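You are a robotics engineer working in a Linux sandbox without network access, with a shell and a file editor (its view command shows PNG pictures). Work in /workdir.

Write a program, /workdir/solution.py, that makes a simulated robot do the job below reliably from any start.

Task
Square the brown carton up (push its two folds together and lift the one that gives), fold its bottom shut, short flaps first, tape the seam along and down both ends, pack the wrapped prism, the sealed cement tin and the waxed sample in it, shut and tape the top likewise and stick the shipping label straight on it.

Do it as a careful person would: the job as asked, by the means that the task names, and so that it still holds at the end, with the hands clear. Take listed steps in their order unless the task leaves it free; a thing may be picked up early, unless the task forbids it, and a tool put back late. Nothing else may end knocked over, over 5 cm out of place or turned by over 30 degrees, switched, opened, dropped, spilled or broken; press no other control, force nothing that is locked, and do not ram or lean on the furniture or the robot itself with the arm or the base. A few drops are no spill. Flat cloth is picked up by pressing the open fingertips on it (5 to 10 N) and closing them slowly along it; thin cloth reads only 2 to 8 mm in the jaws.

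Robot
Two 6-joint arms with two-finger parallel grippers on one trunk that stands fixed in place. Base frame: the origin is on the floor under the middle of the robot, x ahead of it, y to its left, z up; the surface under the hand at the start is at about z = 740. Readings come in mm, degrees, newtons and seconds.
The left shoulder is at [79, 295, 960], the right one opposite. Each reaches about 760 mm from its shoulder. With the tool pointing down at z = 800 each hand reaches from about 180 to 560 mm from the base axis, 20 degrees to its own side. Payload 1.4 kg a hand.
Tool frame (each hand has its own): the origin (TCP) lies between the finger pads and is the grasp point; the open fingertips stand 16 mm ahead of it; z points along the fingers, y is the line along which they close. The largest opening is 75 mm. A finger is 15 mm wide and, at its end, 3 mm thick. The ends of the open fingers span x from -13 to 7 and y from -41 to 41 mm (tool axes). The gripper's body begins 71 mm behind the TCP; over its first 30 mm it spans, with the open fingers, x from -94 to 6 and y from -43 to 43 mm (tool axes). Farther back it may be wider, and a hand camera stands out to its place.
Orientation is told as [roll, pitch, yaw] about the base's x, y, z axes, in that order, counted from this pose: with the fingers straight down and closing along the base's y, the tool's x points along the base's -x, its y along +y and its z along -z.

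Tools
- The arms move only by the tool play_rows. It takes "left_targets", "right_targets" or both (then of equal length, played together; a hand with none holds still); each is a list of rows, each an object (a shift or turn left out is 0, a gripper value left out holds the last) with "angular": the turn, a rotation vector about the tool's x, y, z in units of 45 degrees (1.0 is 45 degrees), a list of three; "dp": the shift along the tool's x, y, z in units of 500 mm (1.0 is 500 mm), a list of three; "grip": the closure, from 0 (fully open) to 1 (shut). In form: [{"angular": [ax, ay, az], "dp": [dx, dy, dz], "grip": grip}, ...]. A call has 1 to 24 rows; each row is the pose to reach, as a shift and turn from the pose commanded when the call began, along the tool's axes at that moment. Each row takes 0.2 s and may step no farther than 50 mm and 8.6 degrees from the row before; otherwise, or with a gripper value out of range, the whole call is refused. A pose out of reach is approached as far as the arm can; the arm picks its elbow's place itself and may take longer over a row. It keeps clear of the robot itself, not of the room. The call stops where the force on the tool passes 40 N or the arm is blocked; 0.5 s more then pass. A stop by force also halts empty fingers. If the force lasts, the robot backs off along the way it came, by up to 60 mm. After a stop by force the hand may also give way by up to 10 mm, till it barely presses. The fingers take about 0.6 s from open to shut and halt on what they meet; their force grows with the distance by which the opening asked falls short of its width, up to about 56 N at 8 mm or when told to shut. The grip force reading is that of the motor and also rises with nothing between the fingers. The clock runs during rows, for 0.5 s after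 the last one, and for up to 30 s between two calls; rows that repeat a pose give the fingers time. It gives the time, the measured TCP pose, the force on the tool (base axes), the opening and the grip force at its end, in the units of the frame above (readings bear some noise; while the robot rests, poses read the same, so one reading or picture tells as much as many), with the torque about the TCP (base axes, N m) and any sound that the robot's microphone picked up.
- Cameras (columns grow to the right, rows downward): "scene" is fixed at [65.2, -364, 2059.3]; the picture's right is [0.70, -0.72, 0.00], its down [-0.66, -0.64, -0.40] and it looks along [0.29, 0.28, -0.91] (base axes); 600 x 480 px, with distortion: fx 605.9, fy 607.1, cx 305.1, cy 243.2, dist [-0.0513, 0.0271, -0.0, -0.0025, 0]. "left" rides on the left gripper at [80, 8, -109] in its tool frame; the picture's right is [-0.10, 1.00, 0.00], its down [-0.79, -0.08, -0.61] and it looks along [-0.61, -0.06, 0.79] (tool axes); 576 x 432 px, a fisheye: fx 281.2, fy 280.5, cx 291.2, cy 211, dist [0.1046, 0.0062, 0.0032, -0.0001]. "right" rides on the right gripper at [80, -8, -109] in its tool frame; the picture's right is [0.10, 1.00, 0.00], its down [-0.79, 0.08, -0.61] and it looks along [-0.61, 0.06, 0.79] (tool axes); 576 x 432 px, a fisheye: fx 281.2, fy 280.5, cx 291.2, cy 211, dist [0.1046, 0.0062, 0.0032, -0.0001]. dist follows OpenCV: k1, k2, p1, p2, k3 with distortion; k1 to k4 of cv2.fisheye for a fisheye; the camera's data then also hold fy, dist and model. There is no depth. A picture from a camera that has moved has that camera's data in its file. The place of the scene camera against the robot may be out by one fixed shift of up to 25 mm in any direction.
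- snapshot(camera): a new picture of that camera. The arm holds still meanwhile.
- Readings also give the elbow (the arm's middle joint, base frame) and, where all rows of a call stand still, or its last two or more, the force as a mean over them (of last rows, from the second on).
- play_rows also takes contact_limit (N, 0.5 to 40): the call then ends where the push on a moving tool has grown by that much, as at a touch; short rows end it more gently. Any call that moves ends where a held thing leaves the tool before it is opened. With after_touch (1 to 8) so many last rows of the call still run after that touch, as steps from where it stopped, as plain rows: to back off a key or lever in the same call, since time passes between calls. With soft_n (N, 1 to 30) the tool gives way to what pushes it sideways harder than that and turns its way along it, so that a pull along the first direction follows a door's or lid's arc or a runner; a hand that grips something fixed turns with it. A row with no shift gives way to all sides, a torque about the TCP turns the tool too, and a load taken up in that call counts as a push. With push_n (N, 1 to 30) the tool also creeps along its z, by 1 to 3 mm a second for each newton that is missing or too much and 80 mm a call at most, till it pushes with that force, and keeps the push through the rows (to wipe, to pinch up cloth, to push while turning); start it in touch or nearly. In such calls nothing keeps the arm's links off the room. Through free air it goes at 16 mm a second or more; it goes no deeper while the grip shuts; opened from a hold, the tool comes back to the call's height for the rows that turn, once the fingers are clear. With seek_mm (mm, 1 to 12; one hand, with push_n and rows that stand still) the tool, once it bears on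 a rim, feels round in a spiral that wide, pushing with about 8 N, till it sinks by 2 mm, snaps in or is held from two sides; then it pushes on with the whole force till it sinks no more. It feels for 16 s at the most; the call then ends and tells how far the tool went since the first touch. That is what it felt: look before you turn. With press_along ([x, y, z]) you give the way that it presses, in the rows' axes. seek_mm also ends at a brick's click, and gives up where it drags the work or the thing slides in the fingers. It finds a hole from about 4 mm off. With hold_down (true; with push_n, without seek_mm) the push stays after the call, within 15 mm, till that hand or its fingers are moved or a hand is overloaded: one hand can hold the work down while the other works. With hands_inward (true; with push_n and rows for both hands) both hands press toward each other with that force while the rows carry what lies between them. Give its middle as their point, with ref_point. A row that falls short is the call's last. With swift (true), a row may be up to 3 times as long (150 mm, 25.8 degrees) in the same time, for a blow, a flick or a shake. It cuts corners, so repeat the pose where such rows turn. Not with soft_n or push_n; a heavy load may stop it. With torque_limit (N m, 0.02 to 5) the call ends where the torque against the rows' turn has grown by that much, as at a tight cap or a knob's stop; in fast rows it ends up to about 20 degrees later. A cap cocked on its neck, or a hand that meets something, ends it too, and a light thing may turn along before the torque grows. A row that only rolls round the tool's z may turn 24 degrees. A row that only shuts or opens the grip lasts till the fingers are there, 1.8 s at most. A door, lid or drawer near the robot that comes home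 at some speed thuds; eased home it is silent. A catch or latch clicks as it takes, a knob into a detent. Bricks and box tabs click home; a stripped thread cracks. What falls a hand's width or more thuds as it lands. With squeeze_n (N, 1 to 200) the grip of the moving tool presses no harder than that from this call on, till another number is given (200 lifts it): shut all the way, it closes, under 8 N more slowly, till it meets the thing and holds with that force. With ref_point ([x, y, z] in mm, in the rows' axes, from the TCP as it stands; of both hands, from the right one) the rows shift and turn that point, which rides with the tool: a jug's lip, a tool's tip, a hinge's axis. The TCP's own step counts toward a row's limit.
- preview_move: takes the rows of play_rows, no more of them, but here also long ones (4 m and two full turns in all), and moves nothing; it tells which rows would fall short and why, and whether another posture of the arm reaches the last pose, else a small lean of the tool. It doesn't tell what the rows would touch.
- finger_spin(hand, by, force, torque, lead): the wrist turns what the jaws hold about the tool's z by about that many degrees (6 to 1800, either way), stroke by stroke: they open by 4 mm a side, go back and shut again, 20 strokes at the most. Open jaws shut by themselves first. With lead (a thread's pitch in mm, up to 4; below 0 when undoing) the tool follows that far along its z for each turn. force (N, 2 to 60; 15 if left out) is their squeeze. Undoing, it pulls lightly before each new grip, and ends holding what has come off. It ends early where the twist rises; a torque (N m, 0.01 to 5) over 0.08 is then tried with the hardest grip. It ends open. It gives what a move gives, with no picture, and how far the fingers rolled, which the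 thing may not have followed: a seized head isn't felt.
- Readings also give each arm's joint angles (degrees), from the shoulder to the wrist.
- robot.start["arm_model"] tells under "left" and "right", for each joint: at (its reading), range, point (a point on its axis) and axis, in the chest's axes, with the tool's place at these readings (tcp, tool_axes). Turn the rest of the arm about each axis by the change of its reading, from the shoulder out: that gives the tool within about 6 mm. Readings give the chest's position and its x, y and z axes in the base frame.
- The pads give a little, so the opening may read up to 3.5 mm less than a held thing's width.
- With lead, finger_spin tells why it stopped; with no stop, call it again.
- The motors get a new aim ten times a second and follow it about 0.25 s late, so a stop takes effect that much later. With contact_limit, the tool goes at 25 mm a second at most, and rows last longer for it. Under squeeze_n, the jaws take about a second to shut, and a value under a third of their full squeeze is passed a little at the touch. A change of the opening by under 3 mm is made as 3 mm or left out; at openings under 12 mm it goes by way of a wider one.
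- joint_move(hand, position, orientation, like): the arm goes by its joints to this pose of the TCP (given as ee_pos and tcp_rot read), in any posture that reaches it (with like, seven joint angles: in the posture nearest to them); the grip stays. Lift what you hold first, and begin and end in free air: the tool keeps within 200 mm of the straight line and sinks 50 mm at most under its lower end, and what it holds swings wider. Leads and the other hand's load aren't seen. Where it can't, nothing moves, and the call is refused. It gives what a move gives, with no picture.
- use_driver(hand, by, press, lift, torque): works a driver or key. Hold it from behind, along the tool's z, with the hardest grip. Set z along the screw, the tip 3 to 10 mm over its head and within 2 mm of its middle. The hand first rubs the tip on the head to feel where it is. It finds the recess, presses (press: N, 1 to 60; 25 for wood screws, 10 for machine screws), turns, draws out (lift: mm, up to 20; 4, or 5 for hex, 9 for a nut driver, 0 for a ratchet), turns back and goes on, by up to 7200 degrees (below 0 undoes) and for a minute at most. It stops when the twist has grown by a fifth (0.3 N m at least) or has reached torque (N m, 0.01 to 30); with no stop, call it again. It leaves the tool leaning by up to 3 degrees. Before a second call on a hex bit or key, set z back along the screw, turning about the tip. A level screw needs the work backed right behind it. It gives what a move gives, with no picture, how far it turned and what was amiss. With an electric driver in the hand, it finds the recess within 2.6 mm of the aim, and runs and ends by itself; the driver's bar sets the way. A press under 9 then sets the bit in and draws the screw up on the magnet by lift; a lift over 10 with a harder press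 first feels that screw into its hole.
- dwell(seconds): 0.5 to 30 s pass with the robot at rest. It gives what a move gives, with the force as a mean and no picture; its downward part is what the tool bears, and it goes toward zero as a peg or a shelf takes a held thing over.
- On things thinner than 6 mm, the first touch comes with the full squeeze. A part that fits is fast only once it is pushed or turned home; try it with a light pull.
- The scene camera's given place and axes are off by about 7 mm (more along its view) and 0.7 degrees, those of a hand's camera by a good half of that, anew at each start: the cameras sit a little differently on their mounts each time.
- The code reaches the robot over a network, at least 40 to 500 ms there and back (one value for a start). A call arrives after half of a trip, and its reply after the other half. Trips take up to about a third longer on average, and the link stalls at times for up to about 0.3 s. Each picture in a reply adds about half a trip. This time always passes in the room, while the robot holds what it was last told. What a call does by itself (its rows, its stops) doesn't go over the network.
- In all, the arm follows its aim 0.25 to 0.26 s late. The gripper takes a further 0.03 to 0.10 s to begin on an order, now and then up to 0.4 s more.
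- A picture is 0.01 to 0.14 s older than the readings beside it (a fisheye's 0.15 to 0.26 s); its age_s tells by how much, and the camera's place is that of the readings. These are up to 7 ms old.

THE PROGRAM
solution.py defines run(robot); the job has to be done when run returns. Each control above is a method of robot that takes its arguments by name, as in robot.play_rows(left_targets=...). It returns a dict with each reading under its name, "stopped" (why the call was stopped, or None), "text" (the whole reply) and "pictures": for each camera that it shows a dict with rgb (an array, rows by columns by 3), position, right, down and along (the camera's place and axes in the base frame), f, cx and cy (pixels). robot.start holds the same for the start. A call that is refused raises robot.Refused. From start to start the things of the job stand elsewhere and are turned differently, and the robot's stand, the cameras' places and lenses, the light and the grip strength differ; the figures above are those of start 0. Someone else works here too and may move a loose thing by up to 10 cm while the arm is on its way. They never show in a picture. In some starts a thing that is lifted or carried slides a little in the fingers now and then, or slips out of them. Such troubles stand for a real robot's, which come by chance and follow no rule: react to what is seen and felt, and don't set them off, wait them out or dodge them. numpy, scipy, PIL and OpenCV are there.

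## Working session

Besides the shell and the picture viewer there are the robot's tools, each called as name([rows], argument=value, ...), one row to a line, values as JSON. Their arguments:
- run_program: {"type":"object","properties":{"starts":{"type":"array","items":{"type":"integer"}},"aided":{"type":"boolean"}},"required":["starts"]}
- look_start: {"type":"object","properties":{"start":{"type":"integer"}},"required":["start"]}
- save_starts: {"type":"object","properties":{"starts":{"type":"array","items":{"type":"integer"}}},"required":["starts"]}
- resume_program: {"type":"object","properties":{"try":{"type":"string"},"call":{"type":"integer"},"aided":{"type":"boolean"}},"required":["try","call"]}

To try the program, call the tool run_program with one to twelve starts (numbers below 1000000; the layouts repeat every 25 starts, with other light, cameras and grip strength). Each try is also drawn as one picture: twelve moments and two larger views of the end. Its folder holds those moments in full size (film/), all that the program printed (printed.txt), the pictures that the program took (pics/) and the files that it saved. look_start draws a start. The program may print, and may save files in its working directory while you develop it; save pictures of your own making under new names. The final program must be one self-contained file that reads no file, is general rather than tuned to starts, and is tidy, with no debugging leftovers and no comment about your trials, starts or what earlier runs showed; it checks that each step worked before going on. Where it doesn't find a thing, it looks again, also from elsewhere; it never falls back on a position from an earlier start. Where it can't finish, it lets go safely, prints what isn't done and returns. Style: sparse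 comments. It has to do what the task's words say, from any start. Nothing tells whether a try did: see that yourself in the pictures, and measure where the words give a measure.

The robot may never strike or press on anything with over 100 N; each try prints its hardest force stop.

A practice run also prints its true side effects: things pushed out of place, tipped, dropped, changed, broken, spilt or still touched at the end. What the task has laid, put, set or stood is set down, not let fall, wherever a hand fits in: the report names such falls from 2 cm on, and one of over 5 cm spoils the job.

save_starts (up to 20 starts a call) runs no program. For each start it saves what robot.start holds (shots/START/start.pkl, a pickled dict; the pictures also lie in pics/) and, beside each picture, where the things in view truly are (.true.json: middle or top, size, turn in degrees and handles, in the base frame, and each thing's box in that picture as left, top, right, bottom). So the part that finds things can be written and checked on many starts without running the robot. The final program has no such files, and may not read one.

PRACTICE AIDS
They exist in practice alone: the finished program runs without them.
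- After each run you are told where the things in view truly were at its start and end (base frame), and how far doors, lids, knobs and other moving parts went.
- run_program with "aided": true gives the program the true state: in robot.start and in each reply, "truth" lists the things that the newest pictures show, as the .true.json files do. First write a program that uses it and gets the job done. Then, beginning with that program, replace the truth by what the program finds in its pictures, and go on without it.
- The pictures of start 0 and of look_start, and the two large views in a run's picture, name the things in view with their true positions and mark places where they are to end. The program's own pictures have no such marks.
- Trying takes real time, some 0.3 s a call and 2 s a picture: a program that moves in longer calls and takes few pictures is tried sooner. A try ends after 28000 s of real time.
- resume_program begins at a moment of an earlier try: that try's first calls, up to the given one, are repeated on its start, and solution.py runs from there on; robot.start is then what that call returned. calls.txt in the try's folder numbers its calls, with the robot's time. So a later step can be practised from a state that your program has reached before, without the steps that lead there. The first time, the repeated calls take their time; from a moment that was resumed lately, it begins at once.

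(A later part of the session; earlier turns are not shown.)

View /workdir/v/a.png

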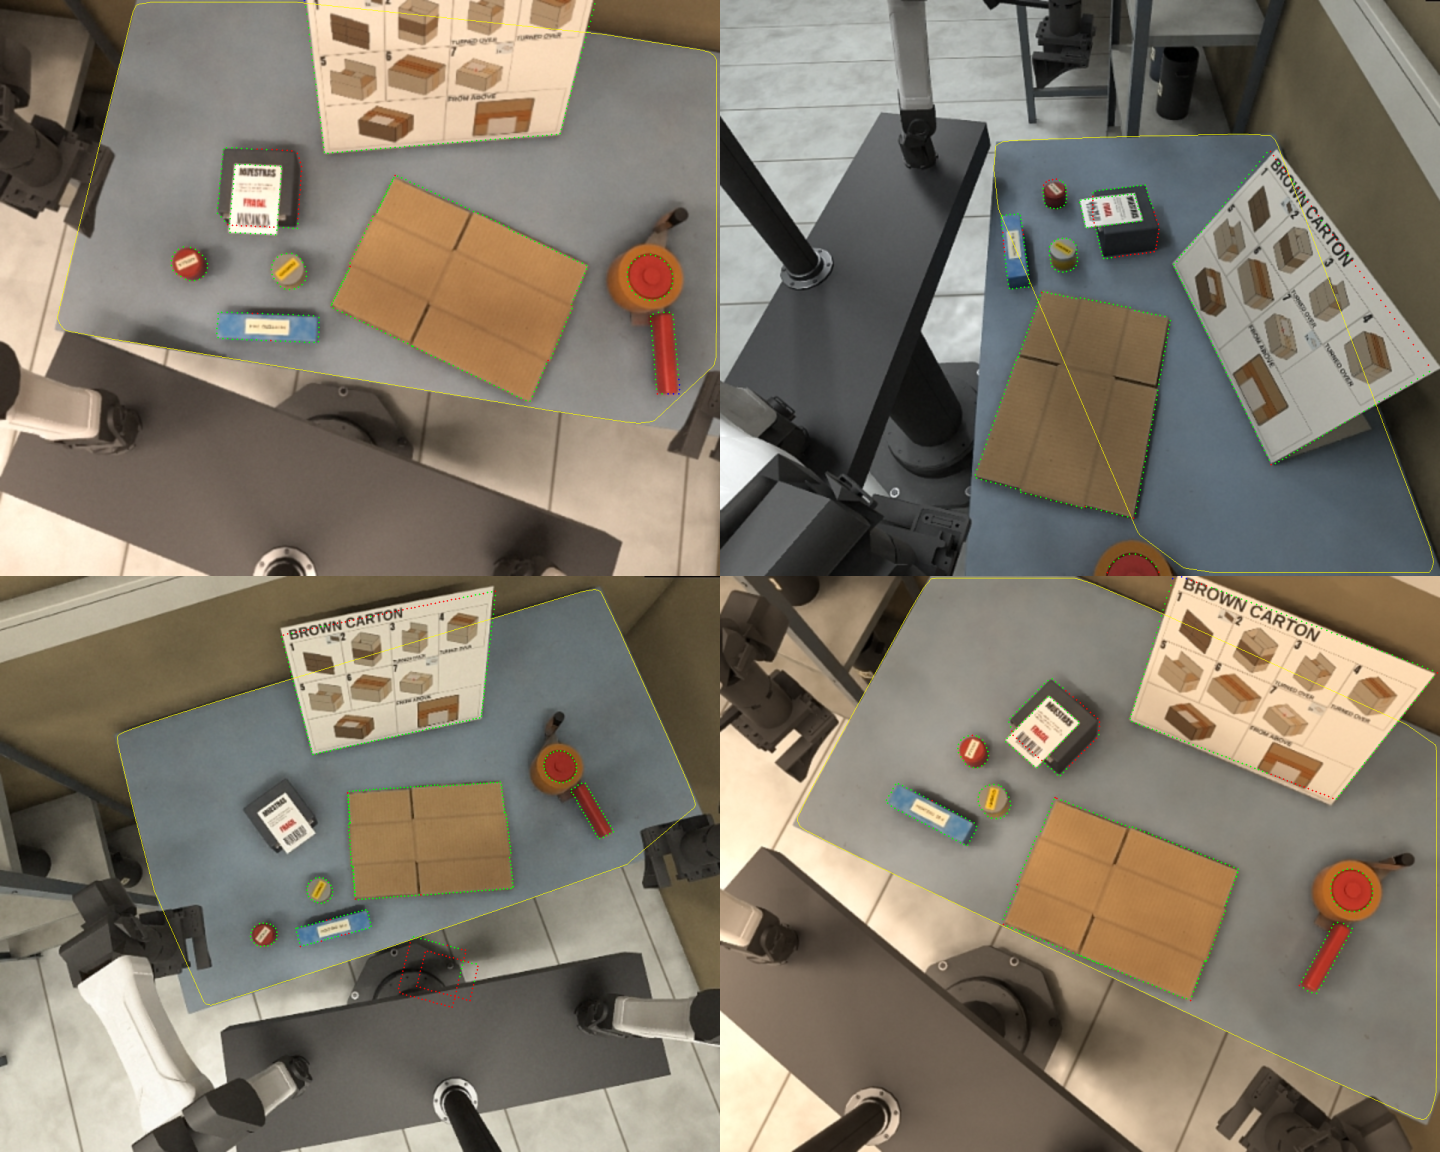

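```bash
cd /workdir && ls -la . src exp | head -120 && wc -l src/*
```

```text
.:
total 172
drwxr-xr-x  11 agent agent  4096 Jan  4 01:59 .
drwxr-xr-x  22 root  root   4096 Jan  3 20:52 ..
drwxr-xr-x   2 agent agent  4096 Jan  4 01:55 __pycache__
-rw-r--r--   1 agent agent   441 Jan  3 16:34 crop.py
-rw-r--r--   1 agent agent  3615 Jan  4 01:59 dev.py
-rw-r--r--   1 agent agent  1197 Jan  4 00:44 dry.py
drwxr-xr-x   2 agent agent  4096 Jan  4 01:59 exp
-rwxr-xr-x   1 agent agent   288 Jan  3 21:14 mk.sh
-rw-r--r--   1 agent agent   530 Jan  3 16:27 mont.py
drwxr-xr-x   3 agent agent  4096 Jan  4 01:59 old
drwxr-xr-x   2 agent agent  4096 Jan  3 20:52 pics
-rwxr-xr-x   1 agent agent   111 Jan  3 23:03 py.sh
drwxr-xr-x 107 agent agent  4096 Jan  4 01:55 runs
drwxr-xr-x  27 agent agent  4096 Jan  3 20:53 shots
-rwxr-xr-x   1 agent agent   341 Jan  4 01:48 show.sh
-rw-r--r--   1 agent agent 85824 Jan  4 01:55 solution.py
drwxr-xr-x   2 agent agent  4096 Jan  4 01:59 src
drwxr-xr-x   3 agent agent  4096 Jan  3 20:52 start0
drwxr-xr-x   2 agent agent  4096 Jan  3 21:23 v
-rw-r--r--   1 agent agent   474 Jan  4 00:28 zoom.py

exp:
total 388
drwxr-xr-x  2 agent agent  4096 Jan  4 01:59 .
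drwxr-xr-x 11 agent agent  4096 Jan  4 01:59 ..
-rw-r--r--  1 agent agent  2877 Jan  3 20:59 ba.py
-rw-r--r--  1 agent agent  1985 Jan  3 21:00 ba2.py
-rw-r--r--  1 agent agent  1928 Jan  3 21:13 ba3.py
-rw-r--r--  1 agent agent  1577 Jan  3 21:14 ba4.py
-rw-r--r--  1 agent agent   805 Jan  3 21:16 ba5.py
-rw-r--r--  1 agent agent   320 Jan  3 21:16 ba6.py
-rw-r--r--  1 agent agent   745 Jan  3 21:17 ba7.py
-rw-r--r--  1 agent agent   980 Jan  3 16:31 e1.py
-rw-r--r--  1 agent agent  1010 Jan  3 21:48 e10.py
-rw-r--r--  1 agent agent  2938 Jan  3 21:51 e11.py
-rw-r--r--  1 agent agent  1221 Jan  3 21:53 e12.py
-rw-r--r--  1 agent agent   906 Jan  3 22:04 e13.py
-rw-r--r--  1 agent agent   845 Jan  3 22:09 e14.py
-rw-r--r--  1 agent agent   576 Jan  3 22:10 e15.py
-rw-r--r--  1 agent agent   300 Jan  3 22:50 e16.py
-rw-r--r--  1 agent agent  1527 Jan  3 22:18 e17.py
-rw-r--r--  1 agent agent  1418 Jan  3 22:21 e18.py
-rw-r--r--  1 agent agent  1721 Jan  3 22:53 e19.py
-rw-r--r--  1 agent agent  1315 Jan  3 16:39 e2.py
-rw-r--r--  1 agent agent   268 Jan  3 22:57 e20.py
-rw-r--r--  1 agent agent   262 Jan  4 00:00 e21.py
-rw-r--r--  1 agent agent  1444 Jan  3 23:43 e22.py
-rw-r--r--  1 agent agent   230 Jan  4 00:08 e23.py
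-rw-r--r--  1 agent agent   942 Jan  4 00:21 e24.py
-rw-r--r--  1 agent agent   427 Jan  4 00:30 e25.py
-rw-r--r--  1 agent agent   868 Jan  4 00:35 e26.py
-rw-r--r--  1 agent agent   354 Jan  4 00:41 e27.py
-rw-r--r--  1 agent agent   665 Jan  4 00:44 e28.py
-rw-r--r--  1 agent agent  1299 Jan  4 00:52 e29.py
-rw-r--r--  1 agent agent  1762 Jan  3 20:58 e3.py
-rw-r--r--  1 agent agent   181 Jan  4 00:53 e30.py
-rw-r--r--  1 agent agent   738 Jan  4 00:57 e31.py
-rw-r--r--  1 agent agent   665 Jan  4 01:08 e32.py
-rw-r--r--  1 agent agent   316 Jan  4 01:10 e33.py
-rw-r--r--  1 agent agent   538 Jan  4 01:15 e34.py
-rw-r--r--  1 agent agent   401 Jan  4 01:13 e35.py
-rw-r--r--  1 agent agent   439 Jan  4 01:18 e36.py
-rw-r--r--  1 agent agent   708 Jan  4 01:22 e37.py
-rw-r--r--  1 agent agent   781 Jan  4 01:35 e38.py
-rw-r--r--  1 agent agent   976 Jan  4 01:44 e39.py
-rw-r--r--  1 agent agent   952 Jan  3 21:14 e4.py
-rw-r--r--  1 agent agent   897 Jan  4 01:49 e40.py
-rw-r--r--  1 agent agent  1101 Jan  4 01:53 e41.py
-rw-r--r--  1 agent agent  1722 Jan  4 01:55 e42.py
-rw-r--r--  1 agent agent  1521 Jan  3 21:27 e5.py
-rw-r--r--  1 agent agent   467 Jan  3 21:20 e6.py
-rw-r--r--  1 agent agent   848 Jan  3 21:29 e7.py
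-rw-r--r--  1 agent agent   467 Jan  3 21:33 e8.py
-rw-r--r--  1 agent agent   868 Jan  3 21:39 e9.py
-rw-r--r--  1 agent agent  2420 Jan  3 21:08 fing.py
-rw-r--r--  1 agent agent   314 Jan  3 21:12 fing2.py
-rw-r--r--  1 agent agent  1164 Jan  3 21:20 fr.py
-rw-r--r--  1 agent agent  1021 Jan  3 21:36 k1.py
-rw-r--r--  1 agent agent  1577 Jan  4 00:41 k2.py
-rw-r--r--  1 agent agent  1346 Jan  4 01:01 k3.py
-rw-r--r--  1 agent agent   476 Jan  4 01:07 k4.py
-rw-r--r--  1 agent agent   633 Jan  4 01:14 k5.py
-rw-r--r--  1 agent agent  1419 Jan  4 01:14 k6.py
-rw-r--r--  1 agent agent   500 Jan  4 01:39 k7.py
-rw-r--r--  1 agent agent  1245 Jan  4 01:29 k8.py
-rw-r--r--  1 agent agent 12646 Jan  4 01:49 lib.py
-rw-r--r--  1 agent agent  5300 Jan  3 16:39 lib0.py
-rw-r--r--  1 agent agent  4718 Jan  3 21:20 m20_cal.json
-rw-r--r--  1 agent agent  4939 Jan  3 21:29 m20_open.json
-rw-r--r--  1 agent agent  5175 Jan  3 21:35 m3_cal.json
-rw-r--r--  1 agent agent  5181 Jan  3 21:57 m3_over.json
-rw-r--r--  1 agent agent  4995 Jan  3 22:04 m3_slipped.json
-rw-r--r--  1 agent agent  5176 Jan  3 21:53 m3_sq.json
-rw-r--r--  1 agent agent  5340 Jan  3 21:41 m3_up.json
-rw-r--r--  1 agent agent   993 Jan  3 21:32 map.py
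-rw-r--r--  1 agent agent 19828 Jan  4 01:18 old2_60_work.py
-rw-r--r--  1 agent agent 13661 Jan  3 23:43 old_60_work.py
-rw-r--r--  1 agent agent  2781 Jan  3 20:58 pnp.py
-rw-r--r--  1 agent agent   353 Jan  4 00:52 t1.py
-rw-r--r--  1 agent agent  1222 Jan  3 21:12 t_cal.py
-rw-r--r--  1 agent agent   873 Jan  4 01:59 v1.py
-rw-r--r--  1 agent agent   443 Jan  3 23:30 z.py

src:
total 104
drwxr-xr-x  2 agent agent  4096 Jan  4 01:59 .
drwxr-xr-x 11 agent agent  4096 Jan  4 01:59 ..
-rw-r--r--  1 agent agent  5298 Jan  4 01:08 10_geom.py
-rw-r--r--  1 agent agent  3028 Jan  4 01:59 20_cam.py
-rw-r--r--  1 agent agent  3460 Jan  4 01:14 30_space.py
-rw-r--r--  1 agent agent 16904 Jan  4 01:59 40_rig.py
-rw-r--r--  1 agent agent  3585 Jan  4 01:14 45_choice.py
-rw-r--r--  1 agent agent  5998 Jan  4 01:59 48_things.py
-rw-r--r--  1 agent agent 11034 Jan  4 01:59 50_sight.py
-rw-r--r--  1 agent agent  5142 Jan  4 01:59 52_calib.py
-rw-r--r--  1 agent agent 14210 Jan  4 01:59 60_work.py
-rw-r--r--  1 agent agent  5021 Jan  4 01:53 70_tape.py
  194 src/10_geom.py
   68 src/20_cam.py
   82 src/30_space.py
  380 src/40_rig.py
   81 src/45_choice.py
  139 src/48_things.py
  212 src/50_sight.py
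   98 src/52_calib.py
  281 src/60_work.py
   98 src/70_tape.py
   72 src/72_pack.py
 1705 total
```

```bash
cd /workdir && cat src/10_geom.py src/20_cam.py src/30_space.py src/45_choice.py
```

```text
import functools
import itertools
import math
import re

import cv2
import numpy as np
from scipy.optimize import least_squares
from scipy.spatial.transform import Rotation

HANDS = ("left", "right")
SIDE = {"left": -1.0, "right": 1.0}
TABLE = 740.0
UP = np.array([0.0, 0.0, 1.0])
DOWN_AXES = np.diag([-1.0, 1.0, -1.0])
LEVEL_AXES = np.array([[0.0, 0, 1], [0, 1, 0], [-1, 0, 0]])
JOINT_LOW = np.array([-148.0, -88, 15, -88, 2, -118])
JOINT_HIGH = np.array([173.0, 118, 175, 88, 178, 118])
UPPER_ARM, FOREARM, FORE_BEND = 264.0, math.hypot(245, 60), math.degrees(math.atan2(60, 245))
WRIST_LINK = 74.0
TCP_FROM_WRIST = np.array([44.0, 0.0, 166.3])


def vec(*a):
    return np.array(a, float)


def unit(v):
    v = np.asarray(v, float)
    return v / np.linalg.norm(v)


def norm(v):
    return float(np.linalg.norm(v))


def limited(v, most):
    return v * min(1, most / (norm(v) + 1e-9))


def sind(a):
    return math.sin(math.radians(a))


def cosd(a):
    return math.cos(math.radians(a))


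def atan2d(y, x):
    return math.degrees(math.atan2(y, x))


def wrap(a, period=360.0):
    return (a + period / 2) % period - period / 2


def rx(a):
    c, s = cosd(a), sind(a)
    return np.array([[1, 0, 0], [0, c, -s], [0, s, c]])


def ry(a):
    c, s = cosd(a), sind(a)
    return np.array([[c, 0, s], [0, 1, 0], [-s, 0, c]])


def rz(a):
    c, s = cosd(a), sind(a)
    return np.array([[c, -s, 0], [s, c, 0], [0, 0, 1]])


def rotvec(r):
    return cv2.Rodrigues(np.radians(np.asarray(r, float)))[0]


def rotlog(R):
    return Rotation.from_matrix(R).as_rotvec(degrees=True)


def pose(p=(0, 0, 0), R=None):
    T = np.eye(4)
    T[:3, 3] = p
    if R is not None:
        T[:3, :3] = R
    return T


def inv(T):
    return pose(-T[:3, :3].T @ T[:3, 3], T[:3, :3].T)


def apply(T, pts):
    return np.asarray(pts, float) @ T[:3, :3].T + T[:3, 3]


def shifted(T, d):
    return pose(T[:3, 3] + d, T[:3, :3])


def turned(T, R, about):
    about = np.asarray(about, float)
    return pose(about + R @ (T[:3, 3] - about), R @ T[:3, :3])


def axes(z, x=None, y=None):
    """Rotation whose z is given and whose x (or y) lies nearest to the given one."""
    z = unit(z)
    if x is None:
        x = np.cross(y, z)
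    x = unit(np.asarray(x, float) - z * np.dot(x, z))
    return np.column_stack([x, np.cross(z, x), z])


def place(point, R, at=(0, 0, 0)):
    """Pose with axes R that brings its own point `at` to `point`."""
    return pose(np.asarray(point, float) - R @ np.asarray(at, float), R)


def blend(A, B, t):
    R = A[:3, :3] @ rotvec(t * rotlog(A[:3, :3].T @ B[:3, :3]))
    return pose(A[:3, 3] + t * (B[:3, 3] - A[:3, 3]), R)


def gap(A, B):
    return norm(A[:3, 3] - B[:3, 3]), norm(rotlog(A[:3, :3].T @ B[:3, :3]))


def arm_base(hand):
    return vec(60, -300 * SIDE[hand], 960)


def arm_chain(hand, q):
    """Shoulder, elbow, wrist pitch point, wrist centre and the TCP's pose."""
    s = SIDE[hand]
    Y = rz(s * q[0])
    shoulder = arm_base(hand) + Y @ vec(20, 0, 0)
    elbow = shoulder + Y @ ry(q[1]) @ vec(0, 0, UPPER_ARM)
    pitch = elbow + Y @ ry(q[1] + q[2] - 90) @ vec(245, 0, 60)
    P = Y @ ry(q[1] + q[2] + q[3] - 90)
    wrist = pitch + P[:, 0] * WRIST_LINK
    R = P @ rz(-s * (q[4] - 90)) @ rx(s * q[5]) @ LEVEL_AXES
    return shoulder, elbow, pitch, wrist, pose(wrist + R @ TCP_FROM_WRIST, R)


def fk(hand, q):
    return arm_chain(hand, q)[4]


def ik(hand, T):
    """Joint angles for a pose, and the degrees to spare at the nearest limit (below 0: out of reach)."""
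    s = SIDE[hand]
    R = T[:3, :3]
    w = T[:3, 3] - R @ TCP_FROM_WRIST - arm_base(hand)
    yaw = atan2d(w[1], w[0])
    M = rz(-yaw) @ R @ LEVEL_AXES.T
    swing = math.degrees(math.asin(max(-1.0, min(1.0, M[1, 0]))))
    pitch = wrap(atan2d(-M[2, 0], M[0, 0]) - 45) + 45
    roll = atan2d(-M[1, 2], M[1, 1])
    r = math.hypot(w[0], w[1]) - 20 - WRIST_LINK * cosd(pitch)
    z = w[2] + WRIST_LINK * sind(pitch)
    d = math.hypot(r, z)
    c = (d * d - UPPER_ARM ** 2 - FOREARM ** 2) / (2 * UPPER_ARM * FOREARM)
    bend = math.degrees(math.acos(max(-1.0, min(1.0, c))))
    lean = atan2d(r, z) - atan2d(FOREARM * sind(bend), UPPER_ARM + FOREARM * cosd(bend))
    elbow = bend + FORE_BEND
    q = vec(s * yaw, lean, elbow, pitch + 90 - lean - elbow, 90 - s * swing, s * roll)
    spare = min((q - JOINT_LOW).min(), (JOINT_HIGH - q).min())
    if c > 1:
        spare = min(spare, UPPER_ARM + FOREARM - d - 1)
    return q, spare


def read_pose(reply, hand):
    r = reply[hand + "_tcp_rot"]
    return pose(reply[hand + "_ee_pos"], rz(r[2]) @ ry(r[1]) @ rx(r[0]) @ DOWN_AXES)


def read_joints(reply, hand):
    return np.delete(np.array(reply[hand + "_joint angles"], float), 2)


def told_angles(R):
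    return Rotation.from_matrix(R @ DOWN_AXES).as_euler("xyz", degrees=True)


def jacobian(hand, q):
    """Motion of the TCP (m, rad) for a radian of each joint."""
    shoulder, elbow, pitch, wrist, T = arm_chain(hand, q)
    s = SIDE[hand]
    across = rz(s * q[0])[:, 1]
    over = np.cross(wrist - pitch, across) / WRIST_LINK
    points = np.array([arm_base(hand), shoulder, elbow, pitch, wrist, wrist])
    turns = np.array([s * UP, across, across, across, -s * over, s * T[:3, 2]])
    return np.vstack([np.cross(turns, T[:3, 3] - points).T / 1000, turns.T])


class View:
    """One picture with its camera."""

    def __init__(self, pic):
        self.rgb = np.ascontiguousarray(pic["rgb"])
        R = np.column_stack([pic["right"], pic["down"], pic["along"]])
        self.told = pose(pic["position"], Rotation.from_matrix(R).as_matrix())
        self.T = self.told.copy()
        self.f = vec(pic["f"], pic.get("fy", pic["f"]))
        self.c = vec(pic["cx"], pic["cy"])
        self.k = np.zeros(5)
        self.k[:len(pic.get("dist", []))] = pic.get("dist", [])
        self.fisheye = pic.get("model") == "fisheye"
        self.h, self.w = self.rgb.shape[:2]
        self.shares = {}

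    def project(self, pts, T=None):
        T = self.T if T is None else T
        p = (np.asarray(pts, float) - T[:3, 3]) @ T[:3, :3]
        x, y, z = p[..., 0], p[..., 1], p[..., 2]
        k = self.k
        if self.fisheye:
            r = np.hypot(x, y) + 1e-9
            t = np.arctan2(r, z)
            t2 = t * t
            s = t * (1 + t2 * (k[0] + t2 * (k[1] + t2 * (k[2] + t2 * k[3])))) / r
            return np.stack([x * s, y * s], -1) * self.f + self.c
        z = np.maximum(z, 1.0)
        x, y = x / z, y / z
        r2 = np.minimum(x * x + y * y, 2.0)
        s = 1 + r2 * (k[0] + r2 * (k[1] + r2 * k[4]))
        u = x * s + 2 * k[2] * x * y + k[3] * (r2 + 2 * x * x)
        v = y * s + k[2] * (r2 + 2 * y * y) + 2 * k[3] * x * y
        return np.stack([u, v], -1) * self.f + self.c

    def rays(self, px):
        d = ((np.asarray(px, float) - self.c) / self.f).reshape(-1, 1, 2)
        if self.fisheye:
            d = d[:, 0]
            r = np.hypot(d[:, 0], d[:, 1]) + 1e-9
            t, k = r.copy(), self.k
            for _ in range(12):
                t2 = t * t
                t = 0.5 * t + 0.5 * r / (1 + t2 * (k[0] + t2 * (k[1] + t2 * (k[2] + t2 * k[3]))))
            v = np.column_stack([d * (np.sin(t) / r)[:, None], np.cos(t)])
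        else:
            v = np.column_stack([cv2.undistortPoints(d, np.eye(3), self.k)[:, 0], np.ones(len(d))])
            v /= np.linalg.norm(v, axis=1)[:, None]
        return (v @ self.T[:3, :3].T).reshape(np.shape(px)[:-1] + (3,))

    def hide(self, balls):
        """Notes which pixels are clear of the balls and of the picture's rim."""
        to = balls[:, :3] - self.T[:3, 3]
        far = np.linalg.norm(to, axis=1)
        keep = far > balls[:, 3] + 25
        rays = self.rays(np.dstack(np.meshgrid(np.arange(1.5, self.w, 4), np.arange(1.5, self.h, 4))))
        radius = balls[keep, 3] + np.minimum(0.02 * far[keep], 12)
        free = (rays @ to[keep].T < np.sqrt(far[keep] ** 2 - radius ** 2)).all(-1)
        self.clear = np.pad(cv2.resize(free.astype(np.float32), (self.w, self.h))[2:-2, 2:-2], 2)

    def sample(self, px, image=None):
        px = np.asarray(px, np.float32)
        flat = px.reshape(-1, px.shape[-2], 2)
        image = self.rgb if image is None else image
        out = cv2.remap(image, flat, None, cv2.INTER_LINEAR)
        return out.reshape(px.shape[:-1] + image.shape[2:])


# Finger cross-sections in tool axes: z, x from, x to, thickness.
FINGER = [(16, -11, 5, 3), (6, -14, 7, 5), (-6, -19, 7, 7), (-20, -28, 7, 12), (-35, -43, 7, 19),
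          (-45, -58, 8, 31), (-55, -80, 8, 32), (-66, -80, 8, 32)]
SHUT_FINGERS = np.array([(max(x, -14), side * thick, z) for a, b in zip(FINGER[:5], FINGER[1:]) for z, *ends, thick in np.linspace(a, b, 8)
                         for x in ends for side in (-1, 1)])
TIP = vec(-3, 0, 16)
CAMERA_AT = {h: vec(80, -8 * SIDE[h], -109) for h in HANDS}


@functools.lru_cache(maxsize=None)
def hand_balls(hand, opening):
    """Balls (x, y, z, radius) that cover a gripper, in tool axes."""
    balls = []
    for z, x0, x1, thick in FINGER:
        for side in (-1, 1):
            for x in np.linspace(x0, x1, 2 + int((x1 - x0) / 25)):
                balls.append((x, side * opening / 2, z, 0))
                balls.append((x, side * (opening / 2 + thick * (1 if x > -50 else 0.5)), z, 0))
    balls += [(x, y, -76, 7) for x in (-87, -65, -44, -22, -1) for y in (-38, -13, 13, 38)]
    balls += [(-80, y, -95, 13) for y in (-12, 12)]
    balls += [(-44, 0, z, 30) for z in (-105, -125, -145, -166, -180)]
    balls += [(x, CAMERA_AT[hand][1], -127, 7) for x in (-5, 15, 35, 55)]
    balls.append((*(CAMERA_AT[hand] + vec(5, 0, -13)), 16))
    return np.array(balls, float)


def arm_balls(hand, q):
    """Balls that cover the wrist and the links, in the base frame."""
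    shoulder, elbow, pitch, wrist, _ = arm_chain(hand, q)
    across = rz(SIDE[hand] * q[0])[:, 1]
    ahead = (wrist - pitch) / WRIST_LINK
    over = np.cross(ahead, across)
    balls = [(*(wrist + over * 45), 34), (*(wrist + over * 65), 32), (*(wrist + over * 45 - ahead * 35), 34)]
    balls += [(*(pitch + across * s), 36) for s in (-14, 14)]
    crook = elbow + ry_about(across, q[1] + q[2] - 90) @ UP * 60
    balls += [(*(crook + (pitch - crook) * t), 34) for t in np.linspace(0, 0.86, 7)]
    balls += [(*(elbow + (pitch - elbow) * t), 64 - 22 * t) for t in (0, 0.25, 0.5, 0.75)]
    balls += [(*(shoulder + (elbow - shoulder) * t), 46) for t in (0.5, 0.75)]
    return np.array(balls)


def ry_about(axis, angle):
    return rotvec(axis * angle)


class Box:
    def __init__(self, T, low, high, name=""):
        low, high = np.asarray(low, float), np.asarray(high, float)
        self.R, self.mid, self.half = T[:3, :3], apply(T, (low + high) / 2), np.abs(high - low) / 2
        self.name = name

    def distance(self, pts):
        d = np.abs((pts - self.mid) @ self.R) - self.half
        return np.linalg.norm(np.maximum(d, 0), axis=-1) + np.minimum(d.max(-1), 0)


class Drum:
    def __init__(self, xy, radius, top, name=""):
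        self.xy, self.radius, self.top, self.name = np.asarray(xy, float)[:2], radius, top, name

    def distance(self, pts):
        a = np.linalg.norm(pts[..., :2] - self.xy, axis=-1) - self.radius
        b = pts[..., 2] - self.top
        return np.hypot(np.maximum(a, 0), np.maximum(b, 0)) + np.minimum(np.maximum(a, b), 0)


class Balls:
    def __init__(self, balls, name=""):
        self.balls, self.name = balls, name

    def distance(self, pts):
        return (np.linalg.norm(pts[..., None, :] - self.balls[:, :3], axis=-1) - self.balls[:, 3]).min(-1)


def moved(T, balls):
    return np.column_stack([apply(T, balls[:, :3]), balls[:, 3]])


def room(balls, things):
    return min([float((t.distance(balls[:, :3]) - balls[:, 3]).min()) for t in things] + [999.0])


def strain(q, spare):
    """How awkward a posture is: near a limit, stretched out, or with the wrist's axes in line."""
    return max(0, 10 - spare) ** 2 / 4 + max(0, 62 - q[2]) ** 2 / 40 + max(0, abs(q[4] - 90) - 58) ** 2 / 20


def rank(rig, hand, options, things, opening, count=1, clear=15.0, least=2.0):
    """The best of the options (cost, poses, value). A pose may come with things of its own, which it may touch."""
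    arm, ranked = rig.arm[hand], []
    for cost, steps, value in options:
        steps = [step if isinstance(step, tuple) else (step, []) for step in steps]
        joints, worst = [], 0.0
        for T, _ in steps:
            q, spare = arm.solve(T)
            if spare < 2 or (joints and np.abs(q - joints[-1]).max() > 75):
                break
            joints.append(q)
            worst = max(worst, strain(q, spare))
        else:
            ranked.append((cost + worst, len(ranked), joints, steps, value))
    best = []
    for cost, _, joints, steps, value in sorted(ranked):
        if len(best) == count and cost >= best[-1][0]:
            break
        tight = clear
        for q, (T, touched) in zip(joints, steps):
            balls = arm.balls(q, opening)
            relief = np.maximum(0, clear + 2 - 0.13 * np.linalg.norm((balls[:, :3] - apply(T, TIP)) @ T[:3, ::2], axis=1))
            tight = min(tight, room(balls, list(things) + TRUNK), room(balls - np.outer(relief, (0, 0, 0, 1)), touched + [TABLE_TOP]))
            if tight < least or not rig.unfolded(hand, q):
                break
        else:
            best = sorted(best + [(cost + (clear - tight) ** 2 / 4, value, joints)], key=lambda b: b[0])[:count]
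    return best


def choose(rig, hand, options, things, opening, **margins):
    return (rank(rig, hand, options, things, opening, **margins) or [(math.inf, None)])[0][:2]


def in_step(a, b):
    return min(room(one.balls, [other]) for one, other in zip(a, b))


def choose_pair(rig, options, things, openings, apart=in_step):
    """The best options for both hands at once: they have to keep clear of each other, too."""
    found = [[(cost, value, [rig.arm[h].bulk(q, openings[h]) for q in joints])
              for cost, value, joints in rank(rig, h, options(h), things, openings[h], 12)] for h in HANDS]
    best = (math.inf, None)
    for a in found[0]:
        for b in found[1]:
            if a[0] + b[0] < best[0]:
                tight = apart(a[2], b[2])
                cost = a[0] + b[0] + max(0, 25 - tight) ** 2 / 20
                if tight > 0 and cost < best[0]:
                    best = (cost, {"left": a[1], "right": b[1]})
    return best


def tip_on(point, R, toward, opening=0.0):
    """Pose whose fingertips' middle lies over `point`, their foremost corner in the plane there."""
    lead = np.abs(toward @ R[:, :2]) @ (8, opening / 2 + 3)
    return place(point - toward * lead, R, TIP)


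def leaning(rng, direction, most, least=0.0):
    """A random tool orientation within so many degrees of a direction."""
    slant = math.sqrt(rng.uniform(least ** 2, most ** 2))
    return axes(direction, x=(0.3, 0.5, 0.7)) @ rz(rng.uniform(0, 360)) @ ry(slant) @ rz(rng.uniform(0, 360))


def search(rng, cost, start, spread, tries):
    """A random descent on cost(x), which gives (cost, value)."""
    x, best = np.array(start, float), cost(np.array(start, float))
    for k in range(tries):
        y = x + rng.normal(0, spread) * (1 - 0.8 * k / tries) * (rng.random(len(x)) < 0.7)
        found = cost(y)
        if found[0] < best[0]:
            x, best = y, found
    return best
```

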